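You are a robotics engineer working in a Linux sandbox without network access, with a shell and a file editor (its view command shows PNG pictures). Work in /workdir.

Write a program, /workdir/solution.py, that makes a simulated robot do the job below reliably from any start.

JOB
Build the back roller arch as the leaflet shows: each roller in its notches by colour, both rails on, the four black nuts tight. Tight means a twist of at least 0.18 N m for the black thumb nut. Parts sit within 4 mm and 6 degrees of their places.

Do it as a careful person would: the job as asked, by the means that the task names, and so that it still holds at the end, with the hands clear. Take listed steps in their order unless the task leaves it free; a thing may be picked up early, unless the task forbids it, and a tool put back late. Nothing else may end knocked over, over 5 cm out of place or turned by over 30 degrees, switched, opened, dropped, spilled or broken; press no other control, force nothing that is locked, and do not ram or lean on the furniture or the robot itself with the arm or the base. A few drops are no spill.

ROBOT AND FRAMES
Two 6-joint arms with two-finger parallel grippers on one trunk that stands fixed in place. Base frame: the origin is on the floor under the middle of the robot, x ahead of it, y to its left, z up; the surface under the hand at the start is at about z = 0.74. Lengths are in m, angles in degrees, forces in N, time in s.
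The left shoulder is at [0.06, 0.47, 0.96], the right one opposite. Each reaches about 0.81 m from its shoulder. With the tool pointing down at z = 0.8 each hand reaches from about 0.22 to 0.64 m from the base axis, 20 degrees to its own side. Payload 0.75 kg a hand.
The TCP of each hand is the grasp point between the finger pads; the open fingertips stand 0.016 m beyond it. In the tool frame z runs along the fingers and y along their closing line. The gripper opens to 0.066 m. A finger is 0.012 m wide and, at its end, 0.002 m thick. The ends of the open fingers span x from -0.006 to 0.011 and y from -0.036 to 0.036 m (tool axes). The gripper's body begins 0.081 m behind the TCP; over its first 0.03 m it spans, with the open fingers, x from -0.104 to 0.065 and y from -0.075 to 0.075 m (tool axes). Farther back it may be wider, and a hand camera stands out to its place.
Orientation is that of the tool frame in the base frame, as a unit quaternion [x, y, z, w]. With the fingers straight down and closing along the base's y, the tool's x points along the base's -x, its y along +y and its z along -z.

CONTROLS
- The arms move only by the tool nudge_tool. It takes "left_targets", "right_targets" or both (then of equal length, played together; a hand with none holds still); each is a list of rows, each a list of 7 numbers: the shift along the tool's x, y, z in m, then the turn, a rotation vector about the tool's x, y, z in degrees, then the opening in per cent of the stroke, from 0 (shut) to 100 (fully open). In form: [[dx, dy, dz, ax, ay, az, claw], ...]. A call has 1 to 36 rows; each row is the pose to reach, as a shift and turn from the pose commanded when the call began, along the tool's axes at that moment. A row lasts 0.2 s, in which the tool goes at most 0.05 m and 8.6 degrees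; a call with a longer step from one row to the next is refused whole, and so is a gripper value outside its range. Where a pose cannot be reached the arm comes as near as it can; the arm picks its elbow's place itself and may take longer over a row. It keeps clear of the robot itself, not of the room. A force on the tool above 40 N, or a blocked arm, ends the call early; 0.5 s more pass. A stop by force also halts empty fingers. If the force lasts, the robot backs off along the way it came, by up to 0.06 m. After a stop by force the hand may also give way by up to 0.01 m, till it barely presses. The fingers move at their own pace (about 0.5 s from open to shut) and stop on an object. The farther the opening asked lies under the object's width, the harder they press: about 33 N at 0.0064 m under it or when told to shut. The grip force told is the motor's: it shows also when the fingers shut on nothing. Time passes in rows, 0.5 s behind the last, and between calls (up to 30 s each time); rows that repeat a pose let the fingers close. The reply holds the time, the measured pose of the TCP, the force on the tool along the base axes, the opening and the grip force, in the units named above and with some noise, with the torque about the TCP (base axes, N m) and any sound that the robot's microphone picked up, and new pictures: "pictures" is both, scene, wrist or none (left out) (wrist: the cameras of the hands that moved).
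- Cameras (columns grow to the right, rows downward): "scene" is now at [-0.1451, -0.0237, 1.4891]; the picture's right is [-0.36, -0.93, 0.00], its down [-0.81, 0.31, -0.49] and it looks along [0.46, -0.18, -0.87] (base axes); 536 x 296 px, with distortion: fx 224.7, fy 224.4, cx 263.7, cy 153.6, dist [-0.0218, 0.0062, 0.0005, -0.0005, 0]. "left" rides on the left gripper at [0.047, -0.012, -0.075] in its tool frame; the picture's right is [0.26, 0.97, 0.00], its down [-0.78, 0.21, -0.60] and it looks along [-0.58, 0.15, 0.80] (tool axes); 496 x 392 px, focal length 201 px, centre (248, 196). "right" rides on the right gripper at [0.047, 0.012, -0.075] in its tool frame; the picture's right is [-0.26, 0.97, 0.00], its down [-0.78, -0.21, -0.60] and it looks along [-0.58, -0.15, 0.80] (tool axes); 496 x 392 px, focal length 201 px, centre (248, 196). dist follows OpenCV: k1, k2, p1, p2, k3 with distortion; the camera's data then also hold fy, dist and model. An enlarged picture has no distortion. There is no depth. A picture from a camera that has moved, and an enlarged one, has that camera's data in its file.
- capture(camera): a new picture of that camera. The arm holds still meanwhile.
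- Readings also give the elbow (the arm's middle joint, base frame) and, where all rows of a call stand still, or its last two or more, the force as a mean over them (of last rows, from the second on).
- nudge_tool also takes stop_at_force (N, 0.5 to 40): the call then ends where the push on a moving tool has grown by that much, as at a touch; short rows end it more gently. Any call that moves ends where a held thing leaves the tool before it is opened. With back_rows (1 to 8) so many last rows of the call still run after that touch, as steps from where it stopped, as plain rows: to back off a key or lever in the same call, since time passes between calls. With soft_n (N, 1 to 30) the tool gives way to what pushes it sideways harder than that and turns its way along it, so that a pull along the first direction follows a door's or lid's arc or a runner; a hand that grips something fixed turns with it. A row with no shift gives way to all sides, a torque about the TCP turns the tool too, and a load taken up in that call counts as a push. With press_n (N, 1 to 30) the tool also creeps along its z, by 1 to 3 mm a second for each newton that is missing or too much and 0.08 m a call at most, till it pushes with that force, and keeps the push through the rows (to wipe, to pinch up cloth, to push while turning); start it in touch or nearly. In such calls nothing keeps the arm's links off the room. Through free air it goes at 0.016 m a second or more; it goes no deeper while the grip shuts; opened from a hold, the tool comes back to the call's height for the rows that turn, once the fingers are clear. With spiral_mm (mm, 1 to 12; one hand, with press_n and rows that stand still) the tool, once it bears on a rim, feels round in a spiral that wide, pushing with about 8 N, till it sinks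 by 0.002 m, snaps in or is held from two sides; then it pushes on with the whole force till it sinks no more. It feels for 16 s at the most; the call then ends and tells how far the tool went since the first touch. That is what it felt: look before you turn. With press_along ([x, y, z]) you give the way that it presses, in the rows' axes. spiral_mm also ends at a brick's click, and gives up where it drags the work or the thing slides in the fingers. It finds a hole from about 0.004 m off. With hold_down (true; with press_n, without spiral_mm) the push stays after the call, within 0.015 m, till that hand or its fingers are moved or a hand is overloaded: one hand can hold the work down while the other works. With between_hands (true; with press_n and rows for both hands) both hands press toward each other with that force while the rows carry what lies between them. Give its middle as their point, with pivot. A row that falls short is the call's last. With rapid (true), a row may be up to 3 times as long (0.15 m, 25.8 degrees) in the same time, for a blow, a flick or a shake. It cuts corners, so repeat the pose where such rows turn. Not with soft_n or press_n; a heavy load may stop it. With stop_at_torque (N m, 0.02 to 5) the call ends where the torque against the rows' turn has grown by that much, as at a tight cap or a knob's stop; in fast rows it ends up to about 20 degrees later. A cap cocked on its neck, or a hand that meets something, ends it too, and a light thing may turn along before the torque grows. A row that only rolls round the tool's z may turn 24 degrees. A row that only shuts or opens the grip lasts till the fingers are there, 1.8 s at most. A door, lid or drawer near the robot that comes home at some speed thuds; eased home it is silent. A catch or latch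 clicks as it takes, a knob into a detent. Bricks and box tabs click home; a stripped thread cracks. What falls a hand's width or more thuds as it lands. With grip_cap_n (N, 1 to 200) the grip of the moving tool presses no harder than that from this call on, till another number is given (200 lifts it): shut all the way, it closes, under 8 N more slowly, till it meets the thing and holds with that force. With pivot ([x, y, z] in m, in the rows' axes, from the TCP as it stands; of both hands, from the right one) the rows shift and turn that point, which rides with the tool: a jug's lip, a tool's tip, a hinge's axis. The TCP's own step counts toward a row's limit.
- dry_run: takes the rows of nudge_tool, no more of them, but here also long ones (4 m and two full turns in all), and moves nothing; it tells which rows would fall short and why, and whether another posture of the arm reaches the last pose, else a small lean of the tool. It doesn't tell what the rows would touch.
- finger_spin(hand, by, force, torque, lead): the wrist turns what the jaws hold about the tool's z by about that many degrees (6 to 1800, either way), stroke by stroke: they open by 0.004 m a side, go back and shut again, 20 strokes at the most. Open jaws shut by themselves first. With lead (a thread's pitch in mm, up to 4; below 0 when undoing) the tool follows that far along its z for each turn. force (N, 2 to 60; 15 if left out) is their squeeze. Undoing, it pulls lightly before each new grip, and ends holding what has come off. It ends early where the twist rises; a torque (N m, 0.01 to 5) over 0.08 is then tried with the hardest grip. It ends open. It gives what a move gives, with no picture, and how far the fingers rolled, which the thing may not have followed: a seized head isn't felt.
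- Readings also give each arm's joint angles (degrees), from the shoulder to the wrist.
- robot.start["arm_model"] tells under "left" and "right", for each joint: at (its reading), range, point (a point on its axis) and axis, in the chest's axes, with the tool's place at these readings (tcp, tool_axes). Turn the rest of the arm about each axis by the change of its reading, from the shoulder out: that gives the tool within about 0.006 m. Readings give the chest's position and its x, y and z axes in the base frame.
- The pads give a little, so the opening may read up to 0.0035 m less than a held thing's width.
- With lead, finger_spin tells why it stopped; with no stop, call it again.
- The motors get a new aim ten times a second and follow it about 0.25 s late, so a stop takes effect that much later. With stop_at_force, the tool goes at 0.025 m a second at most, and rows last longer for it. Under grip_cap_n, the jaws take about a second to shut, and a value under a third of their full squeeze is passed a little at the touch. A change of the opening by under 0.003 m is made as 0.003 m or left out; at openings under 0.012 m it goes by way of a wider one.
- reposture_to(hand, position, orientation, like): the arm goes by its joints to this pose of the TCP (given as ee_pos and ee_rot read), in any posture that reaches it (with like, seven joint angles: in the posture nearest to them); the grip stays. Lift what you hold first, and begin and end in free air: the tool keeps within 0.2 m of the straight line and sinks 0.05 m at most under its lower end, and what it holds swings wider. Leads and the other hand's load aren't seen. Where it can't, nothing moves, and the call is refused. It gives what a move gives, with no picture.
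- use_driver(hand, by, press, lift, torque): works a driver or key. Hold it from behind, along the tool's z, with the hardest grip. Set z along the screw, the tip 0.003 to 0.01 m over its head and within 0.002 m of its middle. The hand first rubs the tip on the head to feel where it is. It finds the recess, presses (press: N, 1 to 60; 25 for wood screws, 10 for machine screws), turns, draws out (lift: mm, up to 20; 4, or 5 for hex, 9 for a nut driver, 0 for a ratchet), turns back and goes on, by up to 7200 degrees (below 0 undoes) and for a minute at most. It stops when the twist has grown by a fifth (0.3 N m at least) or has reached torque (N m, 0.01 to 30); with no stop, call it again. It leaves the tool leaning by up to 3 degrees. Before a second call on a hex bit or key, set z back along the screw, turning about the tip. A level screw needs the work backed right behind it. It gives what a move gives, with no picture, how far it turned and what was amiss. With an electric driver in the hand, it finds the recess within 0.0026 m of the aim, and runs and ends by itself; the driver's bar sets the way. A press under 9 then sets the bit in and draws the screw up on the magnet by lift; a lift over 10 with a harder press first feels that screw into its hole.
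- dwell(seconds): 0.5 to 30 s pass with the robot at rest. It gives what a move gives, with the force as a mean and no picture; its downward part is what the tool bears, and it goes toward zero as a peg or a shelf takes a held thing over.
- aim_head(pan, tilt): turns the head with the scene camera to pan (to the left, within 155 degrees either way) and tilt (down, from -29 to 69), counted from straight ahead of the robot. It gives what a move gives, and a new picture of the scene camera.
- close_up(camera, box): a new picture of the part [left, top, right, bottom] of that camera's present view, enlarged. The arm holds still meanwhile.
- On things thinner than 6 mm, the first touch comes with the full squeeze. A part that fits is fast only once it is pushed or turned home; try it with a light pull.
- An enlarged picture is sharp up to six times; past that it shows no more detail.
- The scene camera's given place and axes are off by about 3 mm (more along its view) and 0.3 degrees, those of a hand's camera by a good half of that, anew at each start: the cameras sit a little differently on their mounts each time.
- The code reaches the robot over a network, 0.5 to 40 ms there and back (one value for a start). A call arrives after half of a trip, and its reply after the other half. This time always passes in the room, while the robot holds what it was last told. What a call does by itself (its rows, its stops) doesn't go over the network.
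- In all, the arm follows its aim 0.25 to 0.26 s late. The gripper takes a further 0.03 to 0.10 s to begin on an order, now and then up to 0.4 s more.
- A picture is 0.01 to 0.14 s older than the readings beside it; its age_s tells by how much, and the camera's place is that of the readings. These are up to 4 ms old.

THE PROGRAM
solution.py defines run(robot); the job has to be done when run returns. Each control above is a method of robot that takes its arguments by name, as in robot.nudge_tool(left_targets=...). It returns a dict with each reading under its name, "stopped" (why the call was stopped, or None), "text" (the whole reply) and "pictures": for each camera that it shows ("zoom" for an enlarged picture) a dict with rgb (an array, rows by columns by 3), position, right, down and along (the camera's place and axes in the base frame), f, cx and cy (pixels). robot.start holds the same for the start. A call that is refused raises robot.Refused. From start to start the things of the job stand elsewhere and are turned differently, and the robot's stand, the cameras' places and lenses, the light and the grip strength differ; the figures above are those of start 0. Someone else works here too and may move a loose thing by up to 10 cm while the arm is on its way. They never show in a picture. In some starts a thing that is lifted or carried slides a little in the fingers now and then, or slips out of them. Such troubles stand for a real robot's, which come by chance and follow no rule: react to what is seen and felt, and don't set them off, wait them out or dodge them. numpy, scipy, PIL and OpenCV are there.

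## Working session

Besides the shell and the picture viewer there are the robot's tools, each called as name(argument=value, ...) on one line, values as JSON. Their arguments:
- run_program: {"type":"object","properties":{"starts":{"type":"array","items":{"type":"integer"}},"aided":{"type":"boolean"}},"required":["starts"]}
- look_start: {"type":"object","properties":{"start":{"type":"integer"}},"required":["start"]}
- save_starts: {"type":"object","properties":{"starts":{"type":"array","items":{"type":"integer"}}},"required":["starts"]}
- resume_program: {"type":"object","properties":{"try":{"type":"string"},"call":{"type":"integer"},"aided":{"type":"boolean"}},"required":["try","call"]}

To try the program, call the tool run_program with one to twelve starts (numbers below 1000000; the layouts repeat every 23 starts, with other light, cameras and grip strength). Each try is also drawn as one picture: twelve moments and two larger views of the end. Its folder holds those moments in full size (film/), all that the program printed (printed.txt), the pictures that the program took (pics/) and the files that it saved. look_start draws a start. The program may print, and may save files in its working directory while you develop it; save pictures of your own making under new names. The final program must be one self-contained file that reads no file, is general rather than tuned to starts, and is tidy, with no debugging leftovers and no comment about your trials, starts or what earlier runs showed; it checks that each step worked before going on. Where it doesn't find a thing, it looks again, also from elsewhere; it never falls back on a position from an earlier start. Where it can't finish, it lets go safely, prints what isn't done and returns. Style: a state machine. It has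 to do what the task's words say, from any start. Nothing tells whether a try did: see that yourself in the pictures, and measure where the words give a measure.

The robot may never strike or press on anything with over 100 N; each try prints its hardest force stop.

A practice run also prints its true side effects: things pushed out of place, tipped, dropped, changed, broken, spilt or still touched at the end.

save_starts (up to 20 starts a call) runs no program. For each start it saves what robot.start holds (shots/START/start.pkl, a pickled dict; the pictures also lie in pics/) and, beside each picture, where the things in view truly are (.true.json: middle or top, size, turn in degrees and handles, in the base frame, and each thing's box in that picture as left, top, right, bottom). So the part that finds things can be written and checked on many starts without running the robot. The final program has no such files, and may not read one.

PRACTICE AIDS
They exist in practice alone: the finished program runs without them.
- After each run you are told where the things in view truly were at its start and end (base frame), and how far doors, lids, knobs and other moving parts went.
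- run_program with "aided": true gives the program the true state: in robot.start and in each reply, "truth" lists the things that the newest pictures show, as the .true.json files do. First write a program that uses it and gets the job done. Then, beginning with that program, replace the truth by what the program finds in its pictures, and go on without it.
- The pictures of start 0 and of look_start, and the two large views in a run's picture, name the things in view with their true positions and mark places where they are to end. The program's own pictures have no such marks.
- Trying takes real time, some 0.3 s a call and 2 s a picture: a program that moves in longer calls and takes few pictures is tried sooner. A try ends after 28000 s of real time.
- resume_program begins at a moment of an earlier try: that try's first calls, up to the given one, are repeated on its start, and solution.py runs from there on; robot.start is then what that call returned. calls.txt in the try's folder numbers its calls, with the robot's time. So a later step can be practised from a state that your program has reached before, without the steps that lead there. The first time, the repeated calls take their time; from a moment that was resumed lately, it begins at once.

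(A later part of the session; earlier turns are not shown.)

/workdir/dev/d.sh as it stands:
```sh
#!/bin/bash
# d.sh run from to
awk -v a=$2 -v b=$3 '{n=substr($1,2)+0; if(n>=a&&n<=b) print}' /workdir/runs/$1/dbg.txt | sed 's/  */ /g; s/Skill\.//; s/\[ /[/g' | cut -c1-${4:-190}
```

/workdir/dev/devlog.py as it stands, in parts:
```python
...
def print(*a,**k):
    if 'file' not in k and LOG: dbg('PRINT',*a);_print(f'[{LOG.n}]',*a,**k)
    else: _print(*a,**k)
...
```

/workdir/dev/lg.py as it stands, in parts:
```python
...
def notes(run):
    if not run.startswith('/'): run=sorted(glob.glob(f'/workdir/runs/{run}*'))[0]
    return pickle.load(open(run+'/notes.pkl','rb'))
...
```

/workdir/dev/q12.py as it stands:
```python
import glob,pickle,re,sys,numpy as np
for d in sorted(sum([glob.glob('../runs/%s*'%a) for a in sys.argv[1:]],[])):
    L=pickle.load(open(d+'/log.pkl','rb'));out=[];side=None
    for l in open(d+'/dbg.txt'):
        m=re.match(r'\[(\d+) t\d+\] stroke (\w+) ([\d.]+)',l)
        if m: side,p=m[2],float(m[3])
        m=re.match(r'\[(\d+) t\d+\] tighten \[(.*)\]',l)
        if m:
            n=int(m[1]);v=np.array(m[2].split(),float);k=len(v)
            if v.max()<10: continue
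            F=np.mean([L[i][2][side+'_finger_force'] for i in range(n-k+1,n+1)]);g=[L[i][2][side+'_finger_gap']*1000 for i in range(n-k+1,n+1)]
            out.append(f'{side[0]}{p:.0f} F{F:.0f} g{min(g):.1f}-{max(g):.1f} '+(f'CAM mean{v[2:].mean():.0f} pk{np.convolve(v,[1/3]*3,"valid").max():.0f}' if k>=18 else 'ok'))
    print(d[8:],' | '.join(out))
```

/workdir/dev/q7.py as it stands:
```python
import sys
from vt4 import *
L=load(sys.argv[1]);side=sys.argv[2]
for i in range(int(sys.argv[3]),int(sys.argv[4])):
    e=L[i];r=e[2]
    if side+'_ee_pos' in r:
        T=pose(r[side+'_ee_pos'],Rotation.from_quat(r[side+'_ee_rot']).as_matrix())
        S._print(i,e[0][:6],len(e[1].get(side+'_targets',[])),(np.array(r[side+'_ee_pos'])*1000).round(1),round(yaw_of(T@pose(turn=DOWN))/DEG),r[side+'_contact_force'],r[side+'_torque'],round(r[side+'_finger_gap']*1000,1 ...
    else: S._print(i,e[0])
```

```bash
cd /workdir/dev; python3 q12.py 038; ./d.sh 038_start77003 215 293 200 | cut -c1-175; cat lg.py; python3 q7.py 038_start77003 right 288 312 | cut -c1-200
```

```text
038_start123457 r0 F33 g24.6-24.6 ok | r0 F33 g24.8-24.8 ok | l0 F33 g24.4-24.4 ok | l0 F33 g24.4-24.4 ok
038_start204801 l0 F33 g24.2-24.6 ok | r0 F33 g24.2-24.2 ok | r0 F33 g24.2-24.6 ok | l25 F33 g24.2-25.0 CAM mean15 pk24
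038_start31417 l0 F24 g24.4-24.4 ok | r0 F24 g24.4-24.4 ok | r0 F24 g24.4-25.0 ok | l15 F24 g24.4-24.4 ok
038_start333334 l0 F33 g24.1-24.8 ok | l0 F33 g24.1-24.1 ok | r0 F33 g24.1-24.5 ok | r0 F33 g24.1-24.8 ok
038_start480017 l0 F33 g24.3-24.3 ok | r0 F33 g24.3-24.3 ok | l5 F33 g24.3-24.3 ok | r0 F33 g24.3-24.3 ok
038_start52361 l0 F32 g24.3-24.3 ok | l0 F32 g24.3-24.8 ok | r0 F32 g24.4-24.4 ok | r0 F32 g24.3-24.8 ok
038_start555551 l0 F33 g24.3-24.3 ok | r0 F33 g24.3-24.3 ok | r0 F33 g24.3-24.3 ok | l25 F33 g24.3-24.6 ok
038_start671234 l0 F33 g24.2-24.8 ok | r0 F33 g24.4-24.8 ok | r0 F33 g24.4-24.4 ok | l20 F33 g24.4-24.6 ok
038_start77003 l0 F29 g24.2-24.2 ok | r0 F29 g24.2-25.0 ok | r0 F29 g24.6-24.6 ok | l15 F29 g24.2-25.0 ok
038_start808080 r0 F33 g24.1-24.8 CAM mean14 pk28 | l0 F33 g24.5-24.8 ok | r0 F33 g24.5-24.5 ok | l15 F33 g24.1-24.8 ok
038_start90210 l0 F23 g24.3-25.1 ok | r0 F23 g24.3-25.1 CAM mean20 pk26 | r0 F23 g24.3-25.1 CAM mean18 pk26 | l15 F23 g24.3-24.6 ok
038_start999331 l0 F33 g24.6-24.6 ok | r0 F33 g24.3-24.8 ok | r0 F33 g24.6-24.6 ok | l15 F33 g24.3-24.6 ok
[224 t402] sight frame [0.85 0.86]
[224 t402] EndDraw.work left [491.03 -108.95 740.17 0.03 0.09 95.24] [6, -64]
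[224 t402] plan far rail right cost 2.60 grip 0 lean 6 6 
[227 t414] sight rail [nan 0.8]
[229 t417] sight rail [nan 0.75]
[234 t425] pick rail right 15.20 [501.67 -358.57 739.82]
[236 t427] follow_held [nan 0.85] in hand [-0.22 -0.13 -0.6 ] d [-0.3 0.1 0.9 0.9 0.2 0.1] miss [433.5 97.3 12.3 63.2 -230.5 10. ]
[239 t439] follow_held [0.84 0.76] in hand [-0.23 -0.17 -0.51] d [-0.1 0.2 0.3 0.1 0.1 -0. ] miss [1.4 1.1 51.7 1.4 0.7 56.9]
[243 t447] follow_held [0.81 0.79] in hand [-0.24 -0.07 -0.25] d [0.2 -1.2 -0.6 -1.9 -0.2 0.3] miss [0.5 -0.3 51.3 0.4 1.2 56.5]
[246 t451] follow_held [0.82 0.68] in hand [-0.25 -0.06 -0.32] d [0. 0.2 0.1 -0.1 -0. -0.1] miss [-0.9 -0.7 28.7 -0.9 0.7 34.3]
[250 t453] follow_held [0.81 0.77] in hand [-0.25 -0.05 -0.38] d [0.1 0. 0.3 -0.2 0. 0. ] miss [-0.1 2.8 25.2 -0.2 1.7 31.2]
[254 t455] follow_held [0.82 0.75] in hand [-0.18 -0.05 -0.42] d [0.1 0.1 -0.1 -0.1 -0.1 -0. ] miss [1.2 -0.6 22.5 1.1 -0.1 30.1]
[258 t458] follow_held [0.82 0.77] in hand [-0.19 -0.04 -0.44] d [0. 0.1 -0. -0. -0. -0. ] miss [0.4 0.6 23.4 0.3 1.1 30.5]
[261 t460] follow_held [0.83 0.81] in hand [0.01 0.04 -1.27] d [0.2 -0. 0.5 1.1 -0.2 0. ] miss [-0.7 -1.7 12.7 -1.1 -0.6 28.1]
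[264 t462] follow_held [0.83 0.69] in hand [-0.05 -0.01 -0.99] d [-0. 0.6 0.2 -0.2 0.1 -0.1] miss [-0.3 -0.3 8.9 -0.7 -0.7 24.1]
[267 t466] follow_held [0.8 0.71] in hand [-0.04 -0. -0.86] d [-0. -0.2 -0.5 -0.2 -0.2 0.1] miss [-0.8 0.4 7.2 -0.9 0.2 13. ]
[270 t469] follow_held [0.81 0.77] in hand [-0.1 0.09 -1.34] d [-0.2 -0.9 5.5 0.9 2. 0.3] miss [0.6 -1.9 13. 0.5 1.2 3.9]
[275 t475] SEATED far rail [0.81 0.7 ] [-0.1 -0.6 0.1 0.1 -0. 0. ]
[275 t475] plan near rail left cost 10.67 grip 0 lean 6 6 
[278 t490] sight rail [0.82 0.89]
[280 t493] sight rail [nan 0.75]
[287 t504] pick rail left 14.80 [504.42 100.35 739.92]
[289 t507] follow_held [nan 0.86] in hand [0.5 -0.2 -2.84] d [0.6 6.3 25.6 -4.7 8.9 -2.2] miss [341.5 -249.4 60.9 53. 74.1 9.4]
[292 t516] follow_held [0.84 0.75] in hand [1.43 -0.34 -3.32] d [0.5 0.2 -0. 0.1 0.2 0. ] miss [0.7 -0.4 52.2 0.7 -0.6 56.2]
import pickle,cv2,numpy as np,glob
def load(run):
    if not run.startswith('/'): run=sorted(glob.glob(f'/workdir/runs/{run}*'))[0]
    L=pickle.load(open(run+'/log.pkl','rb'))
    for e in L:
        for c,p in e[2].get('pictures',{}).items():
            if 'rgb' in p and p['rgb'].ndim<3: p['rgb']=cv2.imdecode(p['rgb'],cv2.IMREAD_COLOR)
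    return L
def pic(L,i): return list(L[i][2]['pictures'].values())[0]
def mont(ims,cols,out='/workdir/v/a.png',sc=1,labels=None):
    o=[]
    for k,im in enumerate(ims):
        im=np.ascontiguousarray(im[...,::-1])
        if sc!=1: im=cv2.resize(im,None,fx=sc,fy=sc,interpolation=cv2.INTER_CUBIC if sc>1 else cv2.INTER_AREA)
        if labels is not None: cv2.putText(im,str(labels[k]),(3,14),cv2.FONT_HERSHEY_SIMPLEX,0.5,(0,255,255),1)
        o.append(im)
    h=max(i.shape[0] for i in o); w=max(i.shape[1] for i in o)
    rows=(len(o)+cols-1)//cols
    M=np.zeros((rows*h,cols*w,3),np.uint8)
    for k,i in enumerate(o): M[k//cols*h:k//cols*h+i.shape[0],k%cols*w:k%cols*w+i.shape[1]]=i
    cv2.imwrite(out,M)
def show(L,idx,cols=4,sc=1,out='/workdir/v/a.png'):
    mont([pic(L,i)['rgb'] for i in idx],cols,out,sc,idx)
def notes(run):
    if not run.startswith('/'): run=sorted(glob.glob(f'/workdir/runs/{run}*'))[0]
    return pickle.load(open(run+'/notes.pkl','rb'))
def over(run,idx=None,cols=4,sc=1,dots=True,out='/workdir/v/a.png',pr=False):
    L=load(run);N=notes(run);ims=[]
    allp=[i for i,e in enumerate(L) if e[0] in('capture','close_up')]
    if idx is None: idx=allp
    elif isinstance(idx,tuple): idx=[i for i in allp if idx[0]<=i<=idx[1]]
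    for i in idx:
        im=pic(L,i)['rgb'];im=cv2.resize(im,None,fx=sc,fy=sc,interpolation=cv2.INTER_CUBIC if sc>=1 else cv2.INTER_AREA);y=28
        for n in {(m[2],m[4]>0,round(float(m[5][:,0].mean())/60) if 'roller' in m[2] or 'nut' in m[2] else 0):m for m in N if m[0]=='fit' and m[1]==i}.values():
            if True:
                col=(0,255,0) if n[3]>.5 else (255,0,0)
                if pr: print(i,n[2],round(n[3],2),n[4],n[6].round(1),n[7].round(2))
                if dots:
                    for u in n[5]*sc-.5: cv2.circle(im,(int(u[0]*16),int(u[1]*16)),8,col,-1,cv2.LINE_AA,4)
                    cv2.putText(im,f'{n[2][:7]} {n[3]:.2f}',(3,y),cv2.FONT_HERSHEY_SIMPLEX,0.38,col,1);y+=12
        ims.append(im)
    mont(ims,cols,out,1,idx)
if __name__=='__main__':
    import sys;np.set_printoptions(suppress=True,linewidth=200)
    over(sys.argv[1],*[eval(a) for a in sys.argv[2:]])
288 nudge_ 0 [ 239.8 -433.2 1062.4] 11 [0.2, -0.7, -0.4] [0.0, -0.02, -0.01] 22.2 
289 capture
290 nudge_ 0 [ 239.8 -433.1 1062.4] 11 [0.7, -0.5, -0.6] [0.01, 0.01, 0.0] 22.2 
291 nudge_ 0 [ 239.8 -433.1 1062.3] 11 [-0.1, -0.2, -0.1] [-0.03, -0.01, 0.01] 22.2 
292 capture
293 nudge_ 32 [ 458.2 -322.9  872.7] 93 [-2.1, 0.1, 0.1] [-0.06, -0.08, -0.06] 65.9 
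294 capture
295 capture
296 close_up
297 nudge_ 0 [ 458.5 -322.9  873.1] 93 [-0.5, 0.4, -0.8] [-0.06, -0.06, -0.06] 65.9 
298 capture
299 capture
300 nudge_ 0 [ 458.8 -322.9  873.3] 93 [-1.7, -0.1, -0.9] [0.0, -0.11, -0.01] 65.9 
301 capture
302 capture
303 close_up
304 nudge_ 0 [ 459.  -322.9  873.5] 93 [-2.2, 0.3, -0.1] [-0.04, -0.04, 0.03] 65.9 
305 capture
306 capture
307 close_up
308 nudge_ 0 [ 459.1 -322.9  873.7] 93 [0.6, 0.6, -1.5] [-0.07, -0.03, 0.0] 65.9 
309 capture
310 capture
311 close_up
```

```bash
cd /workdir/dev; python3 q7.py 038_start77003 left 284 350 | grep -v "capture\|close_up" | cut -c1-200; python3 lg.py 038_start77003 "[289,298,299,301,302,303,306,345,346]" 3 0.8
```

```text
284 nudge_ 9 [359.4  89.  758.6] 0 [1.6, -1.5, 1.9] [0.08, 0.08, -0.05] 35.5 
286 nudge_ 6 [358.5  90.7 758.6] 0 [-0.4, 1.8, 0.1] [-0.06, 0.01, -0.02] 35.9 
287 nudge_ 4 [358.8  90.6 759.3] 0 [0.4, 0.0, -0.1] [0.05, 0.1, 0.04] 14.8 
288 nudge_ 9 [360.1  88.6 788.9] 0 [1.7, -1.9, -3.3] [-0.08, -0.05, -0.03] 14.8 
290 nudge_ 36 [419.3  22.8 828.6] -83 [-5.1, 7.1, 0.9] [0.09, 0.11, 0.03] 14.8 
291 nudge_ 3 [421.4  20.7 830.9] -83 [0.3, -0.3, -0.6] [0.09, -0.01, -0.01] 14.8 
293 nudge_ 0 [421.9  20.  832.2] -83 [-1.9, 1.6, -0.4] [0.01, -0.03, 0.02] 14.8 
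297 nudge_ 10 [420.7  18.4 813.5] -83 [-4.4, 5.1, -0.6] [0.03, -0.1, 0.01] 14.8 
300 nudge_ 8 [421.7  17.8 812.1] -83 [-2.2, 2.8, 0.3] [0.03, 0.04, -0.03] 14.8 
304 nudge_ 12 [421.2  21.3 803.3] -82 [6.0, -6.6, -1.6] [0.17, 0.09, -0.03] 14.8 
308 nudge_ 9 [422.7  17.7 807.1] -82 [6.3, -6.6, -1.6] [0.16, 0.05, -0.03] 14.8 
312 nudge_ 9 [423.5  14.6 812.9] -82 [-2.4, 1.8, -0.8] [0.0, -0.08, -0.01] 14.8 
316 nudge_ 11 [425.   16.5 813.8] -82 [2.4, -3.9, -0.9] [0.1, 0.09, -0.04] 14.8 
320 nudge_ 9 [425.3  17.2 808.4] -82 [0.3, -0.7, -1.6] [0.02, -0.07, 0.05] 14.8 
323 nudge_ 9 [426.4  21.9 808.6] -81 [-0.7, 1.2, -1.1] [-0.07, -0.04, 0.09] 14.8 
326 nudge_ 8 [426.6  23.6 806.8] -79 [-2.4, 2.7, 0.3] [-0.05, -0.08, 0.04] 14.8 
329 nudge_ 5 [427.3  23.4 807. ] -78 [-2.5, 2.1, 0.3] [0.01, -0.08, 0.0] 14.8 
332 nudge_ 5 [428.1  22.9 806.5] -77 [3.4, -3.2, 2.2] [0.18, 0.08, -0.05] 14.8 
335 nudge_ 5 [428.   23.8 806.1] -76 [-0.8, -0.3, -1.2] [0.09, 0.03, -0.02] 14.8 
338 nudge_ 9 [429.   21.6 798.6] -74 [0.5, -0.2, 0.9] [0.09, 0.0, 0.02] 14.8 
341 nudge_ 10 [426.3  30.4 794.8] -72 [2.0, -2.4, -0.6] [-0.01, -0.15, 0.04] 14.8 
344 nudge_ 8 [427.1  28.3 789.6] -72 [-4.0, 1.8, 2.7] [0.03, -0.11, 0.08] 14.8 
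347 nudge_ 11 [426.8  33.7 816.5] -71 [-2.2, 1.9, -0.6] [0.02, -0.09, 0.06] 14.8 
```

View /workdir/v/a.png

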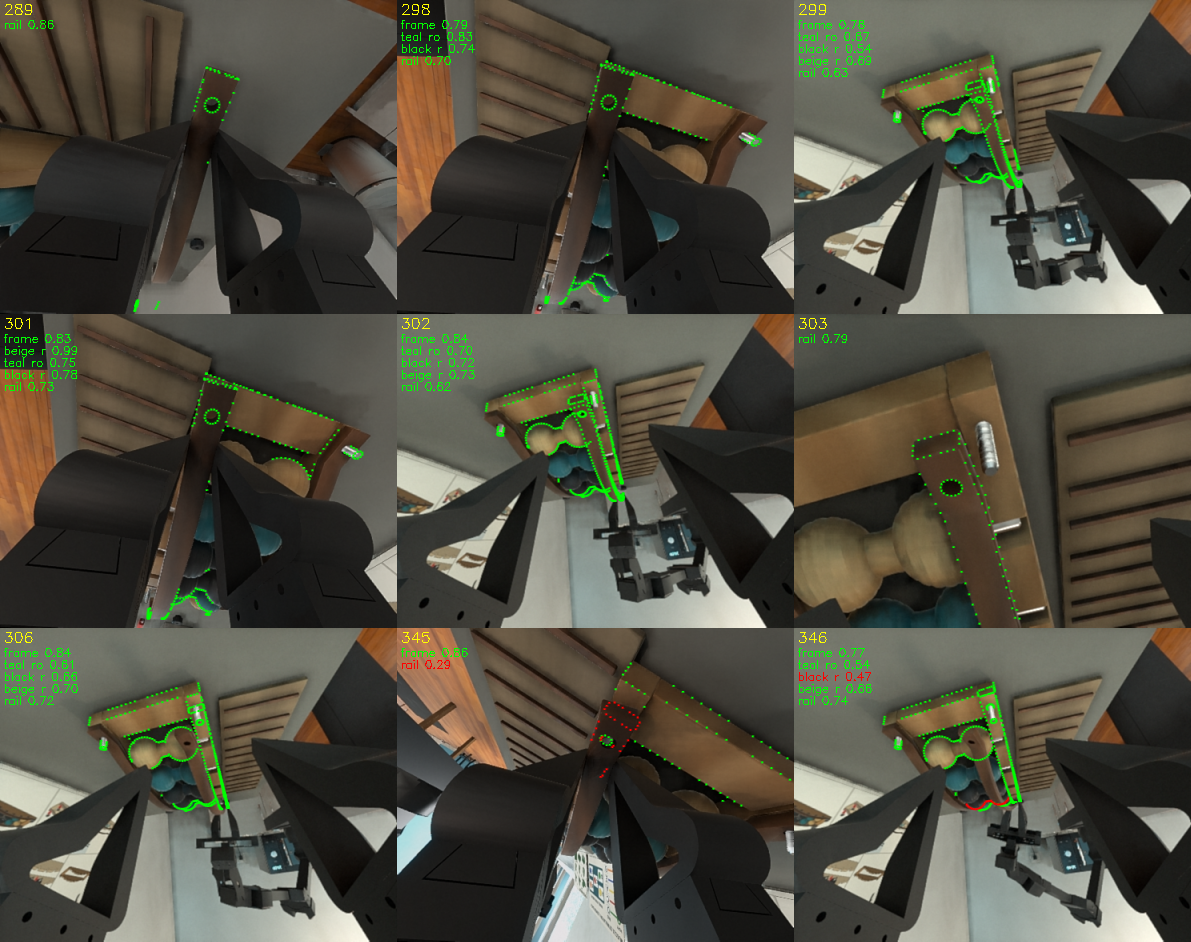

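```bash
cd /workdir/dev; cat > q23.py <<'EOF'
import sys
from lg import *
np.set_printoptions(precision=1,suppress=True,linewidth=200)
N=notes(sys.argv[1]);a,b=int(sys.argv[2]),int(sys.argv[3])
for n in N:
    if a<=n[1]<=b and n[0]=='fit' and n[2]==sys.argv[4]: print(n[1],'q%.2f'%n[3],n[4],'tint%.2f'%n[10],n[6])
    if a<=n[1]<=b and n[0]=='track' and n[2]==sys.argv[4]: print('   track',n[1],round(n[3],2),n[4])
EOF
python3 q23.py 038_start77003 294 311 rail | awk 'NR<=75'; cat vt4.py
```

```text
294 q0.83 52 tint1.00 [-0.5 -1.   0.2  0.1  0.  -0.1]
295 q0.80 104 tint0.66 [-0.  -0.   0.2  0.2 -0.   0. ]
295 q0.80 103 tint0.73 [-0.6 -0.7  0.8  0.4 -0.1 -0. ]
294 q0.86 46 tint1.00 [-0.3 -0.3  0.2 -0.1  0.  -0.2]
294 q0.79 113 tint0.62 [ 0.1  0.1 -0.   0.1  0.1 -0. ]
295 q0.51 209 tint0.08 [-0.   0.4 -0.1 -0.1  0.1 -0.1]
296 q0.41 59 tint0.06 [ 0.   0.2  0.   0.1 -0.  -0.1]
295 q0.58 209 tint0.11 [ 0.1  1.4 -2.4  0.4  0.9 -0.5]
294 q0.69 110 tint0.52 [-0.4 -0.7  0.8  0.5 -0.2  0.3]
296 q0.43 59 tint0.00 [ 0.   0.   0.  -0.1  0.  -0. ]
295 q0.66 212 tint0.76 [-6.9 -5.6 -8.7  4.9 -1.7  2.2]
294 q0.62 94 tint0.40 [ 7.2 -1.1 -2.4  1.2 -1.3  0.5]
296 q0.77 69 tint0.99 [ 0.  -0.5 -0.1 -0.5 -0.   0.1]
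   track 296 0.6 [-0.   0.4 -0.1 -0.   0.1 -0.1]
298 q0.87 41 tint1.00 [-0.7 -0.9  0.2  0.1 -0.  -0.2]
299 q0.82 112 tint0.67 [ 0.   0.   0.3  0.2 -0.   0. ]
299 q0.81 103 tint0.72 [-0.2 -0.7  0.4  0.4 -0.1 -0.1]
298 q0.85 41 tint1.00 [-0.4  0.3  0.1 -0.   0.  -0. ]
298 q0.79 112 tint0.41 [0. 0. 0. 0. 0. 0.]
299 q0.55 212 tint0.27 [ 0.  -0.1 -0.5  0.  -0.1 -0. ]
299 q0.55 212 tint0.30 [-0.8 -0.1 -0.6  0.1  0.1 -0. ]
298 q0.80 114 tint0.43 [ 0.7  0.1 -0.4  0.1 -0.1  0. ]
299 q0.63 215 tint0.88 [-2.1 -6.5 -8.9  5.2 -2.6  2.6]
298 q0.70 95 tint0.33 [ 3.1 -0.4 -1.7  0.1 -0.7  0.2]
   track 299 0.66 [ 0.1 -0.  -0.5  0.  -0.1  0. ]
301 q0.91 41 tint1.00 [-0.6 -0.9  0.2  0.1 -0.  -0.2]
302 q0.78 106 tint0.66 [-0.   0.   0.1  0.3 -0.   0. ]
302 q0.79 104 tint0.70 [-0.2 -0.9  0.4  0.6 -0.1 -0.1]
301 q0.91 39 tint1.00 [-0.4 -0.1  0.2 -0.1  0.  -0.1]
301 q0.80 113 tint0.43 [-0.  0. -0.  0.  0.  0.]
302 q0.44 213 tint0.29 [ 0.   0.  -0.4  0.  -0.1 -0. ]
303 q0.48 71 tint0.17 [-0.1  0.5  1.3  0.   0.4 -0.1]
302 q0.60 230 tint0.16 [  2.7   0.8 -17.3  -1.4  -6.3  -0.2]
301 q0.67 50 tint1.00 [-0.8  0.1  0.6  0.1  0.2  0. ]
303 q0.76 73 tint0.00 [ 0.  -0.2 -0.1 -0.1 -0.   0.1]
302 q0.62 215 tint0.82 [-3.2 -5.7 -7.2  5.2 -2.   2.3]
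303 q0.79 81 tint1.00 [ 5.  -0.9 -2.4  0.5 -1.2  0.3]
301 q0.73 105 tint0.27 [-0.8  0.2  0.7 -0.1  0.1 -0. ]
   track 303 0.66 [  1.9   0.7 -16.9  -1.4  -6.1  -0.2]
305 q0.85 38 tint1.00 [-0.6 -1.   0.3  0.1 -0.  -0.2]
306 q0.80 107 tint0.66 [-0.   0.1  0.1  0.2 -0.  -0. ]
306 q0.78 104 tint0.72 [-0.3 -0.6  0.2  0.5 -0.1 -0.1]
305 q0.87 37 tint1.00 [-0.3  0.6 -0.   0.2  0.   0.1]
305 q0.64 50 tint1.00 [-0.1 -0.   0.  -0.   0.  -0. ]
306 q0.59 215 tint0.35 [-0.   0.3 -0.1 -0.  -0.1 -0.1]
307 q0.61 83 tint0.05 [ 0.  -0.2 -0.1 -0.2 -0.   0. ]
306 q0.72 222 tint0.29 [ 3.1  0.3 -9.3 -1.  -2.3  0.1]
307 q0.72 82 tint0.05 [ 1.9 -0.1 -1.4  0.2 -0.5  0.1]
305 q0.46 54 tint1.00 [-0.6 -0.1  0.6 -0.1  0.  -0. ]
306 q0.72 217 tint0.25 [  9.2   0.6 -10.8  -0.7  -1.6   0.2]
307 q0.68 80 tint0.02 [ 2.  -0.1 -1.2  0.3 -0.5  0.1]
305 q0.22 59 tint0.59 [ 0.3 -0.4  0.4 -0.4 -0.2 -0.1]
   track 307 0.67 [  5.1   0.2 -10.6  -0.8  -2.7   0.2]
309 q0.84 37 tint1.00 [-0.4 -1.   0.3  0.1 -0.  -0.2]
310 q0.79 107 tint0.67 [-0.   0.  -0.   0.3 -0.  -0. ]
310 q0.79 104 tint0.73 [-0.4 -0.7  0.2  0.5 -0.  -0.1]
309 q0.85 35 tint1.00 [-0.2  0.3  0.1  0.1  0.   0.1]
309 q0.36 54 tint1.00 [-1.6 -0.2  1.8 -0.3 -0.  -0.1]
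310 q0.55 213 tint0.39 [ 0.1  0.8 -0.7 -0.2 -0.3 -0.2]
311 q0.53 83 tint0.12 [ 0.1 -0.1 -0.2 -0.2 -0.1  0. ]
310 q0.69 220 tint0.39 [ 0.8  0.5 -6.3 -0.9 -2.4 -0.2]
311 q0.72 82 tint0.16 [ 2.7 -0.1 -1.8  0.  -0.6  0.1]
309 q0.41 51 tint1.00 [-0.4 -0.2  0.6 -0.2 -0.  -0.1]
310 q0.65 209 tint0.26 [-7.6  0.9 10.3 -1.   6.4 -0.3]
311 q0.65 68 tint0.00 [-1.8 -0.1  0.2 -0.1  0.3  0. ]
309 q0.58 48 tint1.00 [ 2.6 -0.8  2.2 -0.8 -1.2 -0.2]
   track 311 0.64 [ 3.6  0.4 -7.9 -0.8 -3.  -0.2]
import sys,pickle,time
sys.path.insert(0,'/workdir')
import solution as S
from solution import *
from lg import load,notes,pic,mont
S.dbg=S.say=lambda *a:None
class Lg: n=0;t=0;notes=[]
S.LOG=Lg
class R: Refused=Exception
def restore(L,st):
    r=R();r.start=L[0][2];b=Bench(r)
    for k,(m,q,g,bm,cm) in st['arms'].items():
        a=b.arms[k];a.mean,a.q,a.gap,a.base.mean,a.camera.mean=m.copy(),q,g,bm,cm
    b.head.mean=st['head'];b.scene_camera.mean=st['sc']
    for p,(f,T,s) in zip(b.parts,st['parts']):
        p.found=f;p.parent=b.frame if s else None;p.mean=inv(b.frame.pose)@T if s else T;p.home=T
    b.belief.cov=st['cov'].copy()
    v=View(pic(L,st['n']),b.scene_camera) if st['cam']=='scene' else View(pic(L,st['n']),b.arms[st['cam']].camera,Hand(b.arms[st['cam']].gap))
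    return b,v,b.parts[st['part']]
def crop(L,n,view,fit,half=60,sc=3):
    im=np.clip((pic(L,n)['rgb']/255.)**.6*330,0,255).astype(np.uint8)
    px,_,_,_,sh=fit.project(fit.pose);c=px[sh].mean(0).astype(int)
    im=np.pad(im,((half,half),(half,half),(0,0)))[c[1]:c[1]+2*half,c[0]:c[0]+2*half]
    im=cv2.resize(im,None,fx=sc,fy=sc,interpolation=cv2.INTER_CUBIC)
    for u in (px[sh]-c+half)*sc-.5: cv2.circle(im,(int(u[0]*16),int(u[1]*16)),12,(255,0,0),-1,cv2.LINE_AA,4)
    return im
```

```bash
cd /workdir/dev; ls; wc -l p*.py; cat mk.sh
```

```text
an3.py
an4.py
an5.py
an6.py
an7.py
an8.py
an9.py
base0.py
col.py
col2.py
ctl.pkl
ctl.py
ctl2.pkl
ctl3.pkl
d.sh
devlog.py
drops.py
e1.py
e10.py
e2.py
e3.py
e4.py
e5.py
e6.py
e7.py
e8.py
e9.py
e_ctl.py
e_peek.py
e_rol.py
ed.py
edit1.py
edit10.py
edit11.py
edit12.py
edit13.py
edit2.py
edit3.py
edit4.py
edit5.py
edit6.py
edit7.py
edit8.py
edit9.py
fing.py
fing2.py
fit1.pkl
fit1.py
fit2.py
fit3.py
geo0.py
kin_test.py
lg.py
mk.sh
mock.py
mock2.py
offplan.py
old
p1_kin.py
p2_shapes.py
p3_belief.py
p4_vision.py
p5_arm.py
p6_bench.py
p7_skills.py
p7b_relay.py
p8_job.py
prof.py
q.py
q1.py
q10.py
q11.py
q12.py
q13.py
q14.py
q15.py
q16.py
q17.py
q18.py
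q19.py
q2.py
q20.py
q21.py
q22.py
q23.py
q3.py
q4.py
q5.py
q6.py
q7.py
q8.py
q9.py
res.py
t1.py
t2.py
t3.py
t4.py
t5.py
vt.py
vt2.py
vt3.py
vt4.py
x_drop.py
x_res.py
x_t.py
x_t2.py
x_t3.py
x_t4.py
x_t5.py
   194 p1_kin.py
   240 p2_shapes.py
    91 p3_belief.py
   269 p4_vision.py
   217 p5_arm.py
   321 p6_bench.py
   629 p7_skills.py
   114 p7b_relay.py
   132 p8_job.py
    10 prof.py
  2217 total
#!/bin/bash
cd /workdir/dev; cat p1_kin.py p2_shapes.py p3_belief.py p4_vision.py p5_arm.py p6_bench.py p7_skills.py p7b_relay.py p8_job.py devlog.py $1 > ../solution.py; python3 -c "import sys;sys.path.insert(0,'..');import solution"
```

```bash
cd /workdir/dev; cat p6_bench.py
```

```text
# ---------------------------------------------------------------- the bench: parts, seats and cameras

PLAIN, SURE, GONE = 0.66, 0.5, 0.45  # qualities of a fit
ON_TABLE = {FRAME: spread((4, 4, 0.3), (0.15, 0.1, 2)), RAIL: spread((4, 4, 0.4), (1, 0.1, 2)),
            ROLLER: spread((4, 4, 2.5), (2, 0.3, 6)), NUT: spread((4, 4, 0.3), (0.5, 0.5, 1))}
ASKEW = {RAIL: spread(5, (10, 2, 2)), ROLLER: spread(7, (10, 0.3, 10)), NUT: spread(4, (12, 12, 1))}
STILL = spread((0.2, 0.2, 0), (0, 0, 0.05))
NUDGED = {FRAME: spread((4, 4, 0), (0, 0, 1.5)), RAIL: spread((6, 6, 0), (0, 0, 2)),
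          ROLLER: spread((5, 5, 2), (2, 0, 6)), NUT: spread((6, 6, 0), 0)}
IN_SEAT = {RAIL: spread((0.5, 0.5, 0.2), (0.4, 0.05, 0.15)), ROLLER: spread((0.6, 1.2, 0.7), (0.3, 0.1, 0.5)),
           NUT: spread((0.2, 0.2, 0.4), 0.3)}
LEAFLET = ("black", "teal", "beige")  # the pairs of rollers, from the top of the arch outward


Find = namedtuple("Find", "quality place cov")


class Part(Body):
    def __init__(self, belief, name, shape, colour):
        super().__init__(belief, ON_TABLE[shape])
        self.name, self.shape, self.colour = name, shape, colour
        self.found, self.home = False, None
        self.awkward, self.relays = False, 0
        self.hints = []  # where to look for it, once it is lost

    def lose(self):
        self.put(self.pose, ON_TABLE[self.shape])
        self.found, self.hints = False, [self.pose[:3, 3]] * (self.shape is not FRAME)

    @property
    def loose(self):
        return self.found and self.parent is None


class Seat:
    """A place in the frame for one part. The frame's x points to the robot's left and its y toward the robot."""

    def __init__(self, name, shape, colour, place, cost=0.0):
        self.name, self.shape, self.colour, self.place, self.cost = name, shape, colour, place, cost
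        self.part, self.tried, self.done = None, False, False

    def takes(self, part):
        return (part.shape, part.colour) == (self.shape, self.colour)


def stages():
    """The seats, grouped in the leaflet's order."""
    def at(*place):
        return pose(np.array(place) * MM)

    rollers = [[Seat(f"{side} {colour} roller", ROLLER, colour, at(k * u, 0, floor + ROLLER.AXLE))
                for side, k in SIDES.items()] for colour, (u, floor) in zip(LEAFLET, FRAME.NOTCHES)]
    walls = {"far": -FRAME.STUD[1], "near": FRAME.STUD[1]}
    rails = [Seat(f"{wall} rail", RAIL, "brown", at(0, v, FRAME.FLAT), 8 * (v > 0)) for wall, v in walls.items()]
    nuts = [Seat(f"{wall} {side} nut", NUT, "black", at(k * FRAME.STUD[0], v, FRAME.FLAT + RAIL.THICK))
            for wall, v in walls.items() for side, k in SIDES.items()]
    return rollers + [rails, nuts]


class Bench:
    """Keeps track of the arms and the parts."""

    def __init__(self, robot):
        self.robot, self.belief = robot, Belief()
        self.arms = {side: Arm(self, side) for side in SIDES}
        self.head = Body(self.belief, spread(0.01, 0.001))
        self.scene_camera = Body(self.belief, spread((3, 3, 5), 0.3), parent=self.head)
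        self.frame = Part(self.belief, "frame", FRAME, "wood")
        self.rollers = [Part(self.belief, colour + " roller", ROLLER, colour) for colour in 2 * LEAFLET[::-1]]
        self.rails = [Part(self.belief, "rail", RAIL, "brown") for _ in range(2)]
        self.nuts = [Part(self.belief, "nut", NUT, "black") for _ in range(4)]
        self.parts = [self.frame] + self.rollers + self.rails + self.nuts
        self.stages = stages()
        self.seats = sum(self.stages, [])
        self.failures = Counter()  # how often an arm and a grip have failed with a part or at a seat
        self.misfits = 0  # views in a row that have not shown the frame in its place

    def call(self, control, **arguments):
        reply = getattr(self.robot, control)(**arguments)
        if "left_ee_pos" in reply:
            for arm in self.arms.values():
                arm.read(reply)
        return reply

    def other(self, arm):
        return self.arms["left" if arm.side == "right" else "right"]

    def spares(self, seat):
        """The loose parts that suit a seat."""
        return [part for part in self.parts if part.loose and seat.takes(part)]

    def intrusion(self, points, *ignored):
        """How deep the deepest of these points lies in a known part that no hand holds."""
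        return max((part.shape.depths(apply(inv(part.pose), points)).max() for part in self.parts
                    if part.found and part not in ignored and not isinstance(part.parent, Arm)), default=-1)

    def clearance(self, points, *ignored):
        """How near these points come to the table or to a known part."""
        return min(points[:, 2].min() - TABLE_Z, -self.intrusion(points, *ignored))

    def clash(self, tool, opening, *ignored):
        """A cost for how far a hand at this pose would run into things."""
        depths = (1 * MM - self.clearance(apply(tool, fingers(opening).probes), *ignored),
                  14 * MM - self.clearance(apply(tool, GRIPPER_BODY)))
        return 0.5 * np.maximum(depths, 0).sum() / MM

    def on_frame(self, part):
        spots = np.abs(apply(inv(self.frame.pose) @ part.pose, part.shape.spots))[:, :2]
        return (spots < (FRAME.LENGTH * MM, FRAME.OUTER * MM)).all(1).any()

    # pictures

    def aim_head(self, pan, tilt=47.0):
        self.overview = self.call("aim_head", pan=float(pan), tilt=float(tilt))["pictures"]["scene"]
        self.head.mean = camera_pose(self.overview)

    def close_up(self, name, camera, picture, point, zoom):
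        """An enlarged picture round a point, given a whole picture of that camera."""
        seen = apply(inv(camera.pose), point)
        size = np.array(picture["rgb"].shape[1::-1])
        half = size / 2 / zoom
        middle = np.clip(seen[:2] / seen[2] * picture["f"] + (picture["cx"], picture["cy"]), half, size - half)
        return self.call("close_up", camera=name, box=np.r_[middle - half, middle + half].tolist())["pictures"]["zoom"]

    def scene_view(self, point, zoom):
        return View(self.close_up("scene", self.scene_camera, self.overview, point, zoom), self.scene_camera)

    def hand_view(self, arm, point=None, zoom=3):
        """A view from a hand: whole, or enlarged round a point."""
        if point is None:
            picture = self.call("capture", camera=arm.side)["pictures"][arm.side]
        else:
            picture = self.close_up(arm.side, arm.camera, self.robot.start["pictures"][arm.side], point, zoom)
        return View(picture, arm.camera, Hand(arm.gap))

    # fitting

    def fit(self, view, part):
        others = [(other.shape, other.pose) for other in self.parts if other.found and other is not part]
        others += [(Hand(arm.gap, whole=True), arm.pose) for arm in self.arms.values() if arm.camera is not view.camera]
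        return Fit(view, part.shape, part.colour, *self.belief.expect(view.camera, part),
                   [(shape, inv(place) @ part.pose) for shape, place in others])

    def observe(self, view, part):
        """Learns a part's pose from a view if it fits there. Gives the fit."""
        fit = self.fit(view, part)
        if fit.quality > SURE:
            self.belief.learn(view.camera, part, fit.pose, fit.cov)
        return fit

    def track(self, views, part, *shifts):
        """Follows a part, with all that is seated in it, taking a larger shift only if it fits clearly better.

        Gives how well it fits, or nan if it is out of sight.
        """
        group = [part] + [other for other in self.parts if other.parent is part and other.found]
        sights = list(itertools.product(views, group))
        before, tried = self.belief.snapshot(), []
        for rank, shift in enumerate(shifts):
            self.belief.restore(before)
            part.loosen(shift)
            fits = [self.observe(*sight) for sight in sights]
            counts = [min(fit.count, 120) for fit in fits]
            if sum(counts) > 25:
                quality = np.average([fit.quality for fit in fits], weights=counts)
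                tried.append((quality - 0.04 * rank, quality, self.belief.snapshot()))
                sights = [sights[k] for k in np.argsort(counts)[::-1] if counts[k]]
        _, quality, after = max(tried, key=lambda trial: trial[0], default=(0, np.nan, before))
        self.belief.restore(after if quality > SURE else before)
        return quality

    def look(self, *arms):
        """Takes views from these hands and follows the frame in them."""
        views = [self.hand_view(arm) for arm in arms]
        quality = self.follow_frame(views)
        self.misfits = 0 if quality > SURE else self.misfits + (quality < 0.8 * GONE)
        if self.misfits > 1:
            self.misfits = 0
            raise Trouble("the frame is not where it was")
        return views

    def follow_frame(self, views):
        for seat in self.seats:
            if seat.done:
                seat.part.put(self.frame.pose @ seat.place, IN_SEAT[seat.shape], self.frame)
        return self.track(views, self.frame, STILL, NUDGED[FRAME])

    # finding

    def finds(self, view, part, count, tumbled):
        """Where a missing part fits in a view, the best first."""
        hue = {"beige": "wood"}
        alike = [(other.shape, other.pose) for other in self.parts
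                 if other.found and hue.get(other.colour, other.colour) == hue.get(part.colour, part.colour)]
        finds = []
        for place in hunt(view, part.shape, np.where(view.covered(alike), 0.35, view.colour(part.colour)), count, tumbled):
            reversed_frame = part is self.frame and place[1, 0] < 0
            part.put(place @ HALF_TURN if reversed_frame else place, (ASKEW if tumbled else ON_TABLE)[part.shape])
            fit = self.fit(view, part)
            place = view.camera.pose @ fit.pose
            sunk = max(0, TABLE_Z - 3 * MM - apply(place, part.shape.corners)[:, 2].min())
            if fit.quality > SURE and fit.count > 40 and self.vacant(part.shape, place):
                finds.append(Find(fit.quality - 15 * sunk * tumbled, place, fit.cov))
        return sorted(finds, key=lambda find: -find.quality)

    def search(self, view):
        """Looks through a view for the missing parts. For those that may have tumbled it only notes hints."""
        finds = {}
        for part in self.parts:
            if part.found or any(self.find_seated(view, seat, part) for seat in self.seats):
                continue
            tumbled = part.home is not None and part is not self.frame
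            kind = part.shape, part.colour, tumbled
            if kind not in finds:
                finds[kind] = self.finds(view, part, 14 if part.shape is NUT else 8, tumbled)
            find = next((find for find in finds[kind] if self.vacant(part.shape, find.place)), None)
            if find and tumbled:
                point = find.place[:3, 3]
                part.hints = [hint for hint in part.hints if np.linalg.norm(hint - point) > 0.04] + [point]
            elif find and find.quality > PLAIN:
                part.put(find.place, ON_TABLE[part.shape])
                part.found = self.observe(view, part).quality > SURE
                part.home = part.pose if part.found else None

    def find_seated(self, view, seat, part):
        """Whether a part that was lost at a seat is in it after all."""
        if seat.part or not seat.tried or not self.frame.found or not seat.takes(part):
            return False
        doubt = spread((0, 0, 3), 0) if seat.shape is NUT else 0
        part.put(self.frame.pose @ seat.place, IN_SEAT[seat.shape] + doubt, self.frame)
        fit = self.fit(view, part)
        if fit.quality > 0.6 and fit.count > 40:
            self.observe(view, part)
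            seat.part, seat.done, part.found = part, seat.shape is not NUT, True
        return part.found

    def vacant(self, shape, place):
        """Whether a part could be there without running through a known one."""
        spots = apply(place, shape.spots)
        return not any((part.shape.depths(apply(inv(part.pose), spots)) > 0).mean() > 0.15
                       for part in self.parts if part.found)

    def confirm_seats(self, view):
        """Opens the seats again from which a roller or a rail has gone."""
        for seat in self.seats:
            if seat.done and seat.shape is not NUT:
                fit = self.fit(view, seat.part)
                if fit.count > 40 and fit.quality < GONE:
                    seat.part.lose()
                    seat.part, seat.done = None, False

    def review(self, view):
        """Confirms the parts in a view, forgets those that are gone and looks for the missing ones."""
        quality = self.follow_frame([view]) if self.frame.found else np.nan
        if quality < GONE:
            self.frame.lose()
        elif quality > SURE and view.camera is self.scene_camera:
            self.confirm_seats(view)
        for part in self.parts[1:]:
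            if part.loose and self.track([view], part, STILL, NUDGED[part.shape]) < GONE:
                part.lose()
        self.search(view)

    def park(self, arm):
        home = tool_pose((0.24, 0.44 * SIDES[arm.side], 1.05), -0.2 * SIDES[arm.side])
        if apart(arm.pose, home) > 0.05:
            arm.travel(home)

    def look_from_head(self):
        for arm in self.arms.values():
            self.park(arm)
        self.aim_head(0)
        self.review(self.scene_view((0.52, -0.03, TABLE_Z), 2.2))
        middle = self.frame.pose[1, 3] if self.frame.found else 0
        for side in SIDES.values():
            self.review(self.scene_view((0.52, middle + 0.16 * side, TABLE_Z), 3.3))

    def hover(self, point, height):
        """Brings a hand's camera over a point. Gives the arm."""
        options = []
        for arm, aside, pitch in itertools.product(self.arms.values(), (0, -70, 70, -140, 140), (0, 15, 30, 45)):
            tool = tool_pose(point, arm.bearing(point) + aside * DEG, pitch * DEG) @ pose((0.5 * height, 0, -height))
            options.append((4 * arm.strain(tool) + abs(pitch - 20) * DEG + abs(aside) / 200 + self.clash(tool, OPEN)
                            + np.linalg.norm(point - shoulder(arm.side)), arm, tool))
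        _, arm, tool = cheapest(options, "place to look from")
        self.park(self.other(arm))
        arm.claw = OPEN
        arm.travel(tool)
        return arm

    def look_from_above(self, x, y):
        self.review(self.hand_view(self.hover(np.array([x, y, TABLE_Z]), 0.19)))

    def inspect(self, part, point):
        """Looks closely for a lost part at a point, in whatever way it lies, and checks from a second side."""
        def closely():
            self.look(arm)
            return self.hand_view(arm, point, zoom) if zoom else self.hand_view(arm)

        height, zoom = {RAIL: (0.17, None), ROLLER: (0.13, 1.6), NUT: (0.11, 2.4)}[part.shape]
        point = np.r_[point[:2], min(point[2], TABLE_Z + 0.05)]
        arm = self.hover(point, height)
        view = closely()
        if any(self.find_seated(view, seat, part) for seat in self.seats):
            return
        firsts = self.finds(view, part, 14, True)[:5]
        if firsts:
            point = firsts[0].place[:3, 3]
            swings = [pose(point, way) @ pose(-point) @ arm.pose for way in grid((-0.25, 0.25), (-0.25, 0.25), [0])]
            arm.go(min(swings, key=lambda tool: arm.strain(tool) + self.clash(tool, OPEN)), 0.02)
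            view, seconds = closely(), []
            for quality, place, cov in firsts:
                part.put(place, cov + 0.1 * ASKEW[part.shape])
                seconds.append((quality + self.fit(view, part).quality, place, cov))
            _, place, cov = max(seconds, key=lambda second: second[0])
            part.put(place, cov + 0.1 * ASKEW[part.shape])
            part.found = self.observe(view, part).quality > SURE
            if part.shape is not ROLLER and tilt_of(part.pose) < 12 * DEG and part.pose[2, 3] < TABLE_Z + 0.007:
                part.put(flat(*part.pose[:2, 3], yaw_of(part.pose)), ON_TABLE[part.shape])
                self.observe(view, part)
```

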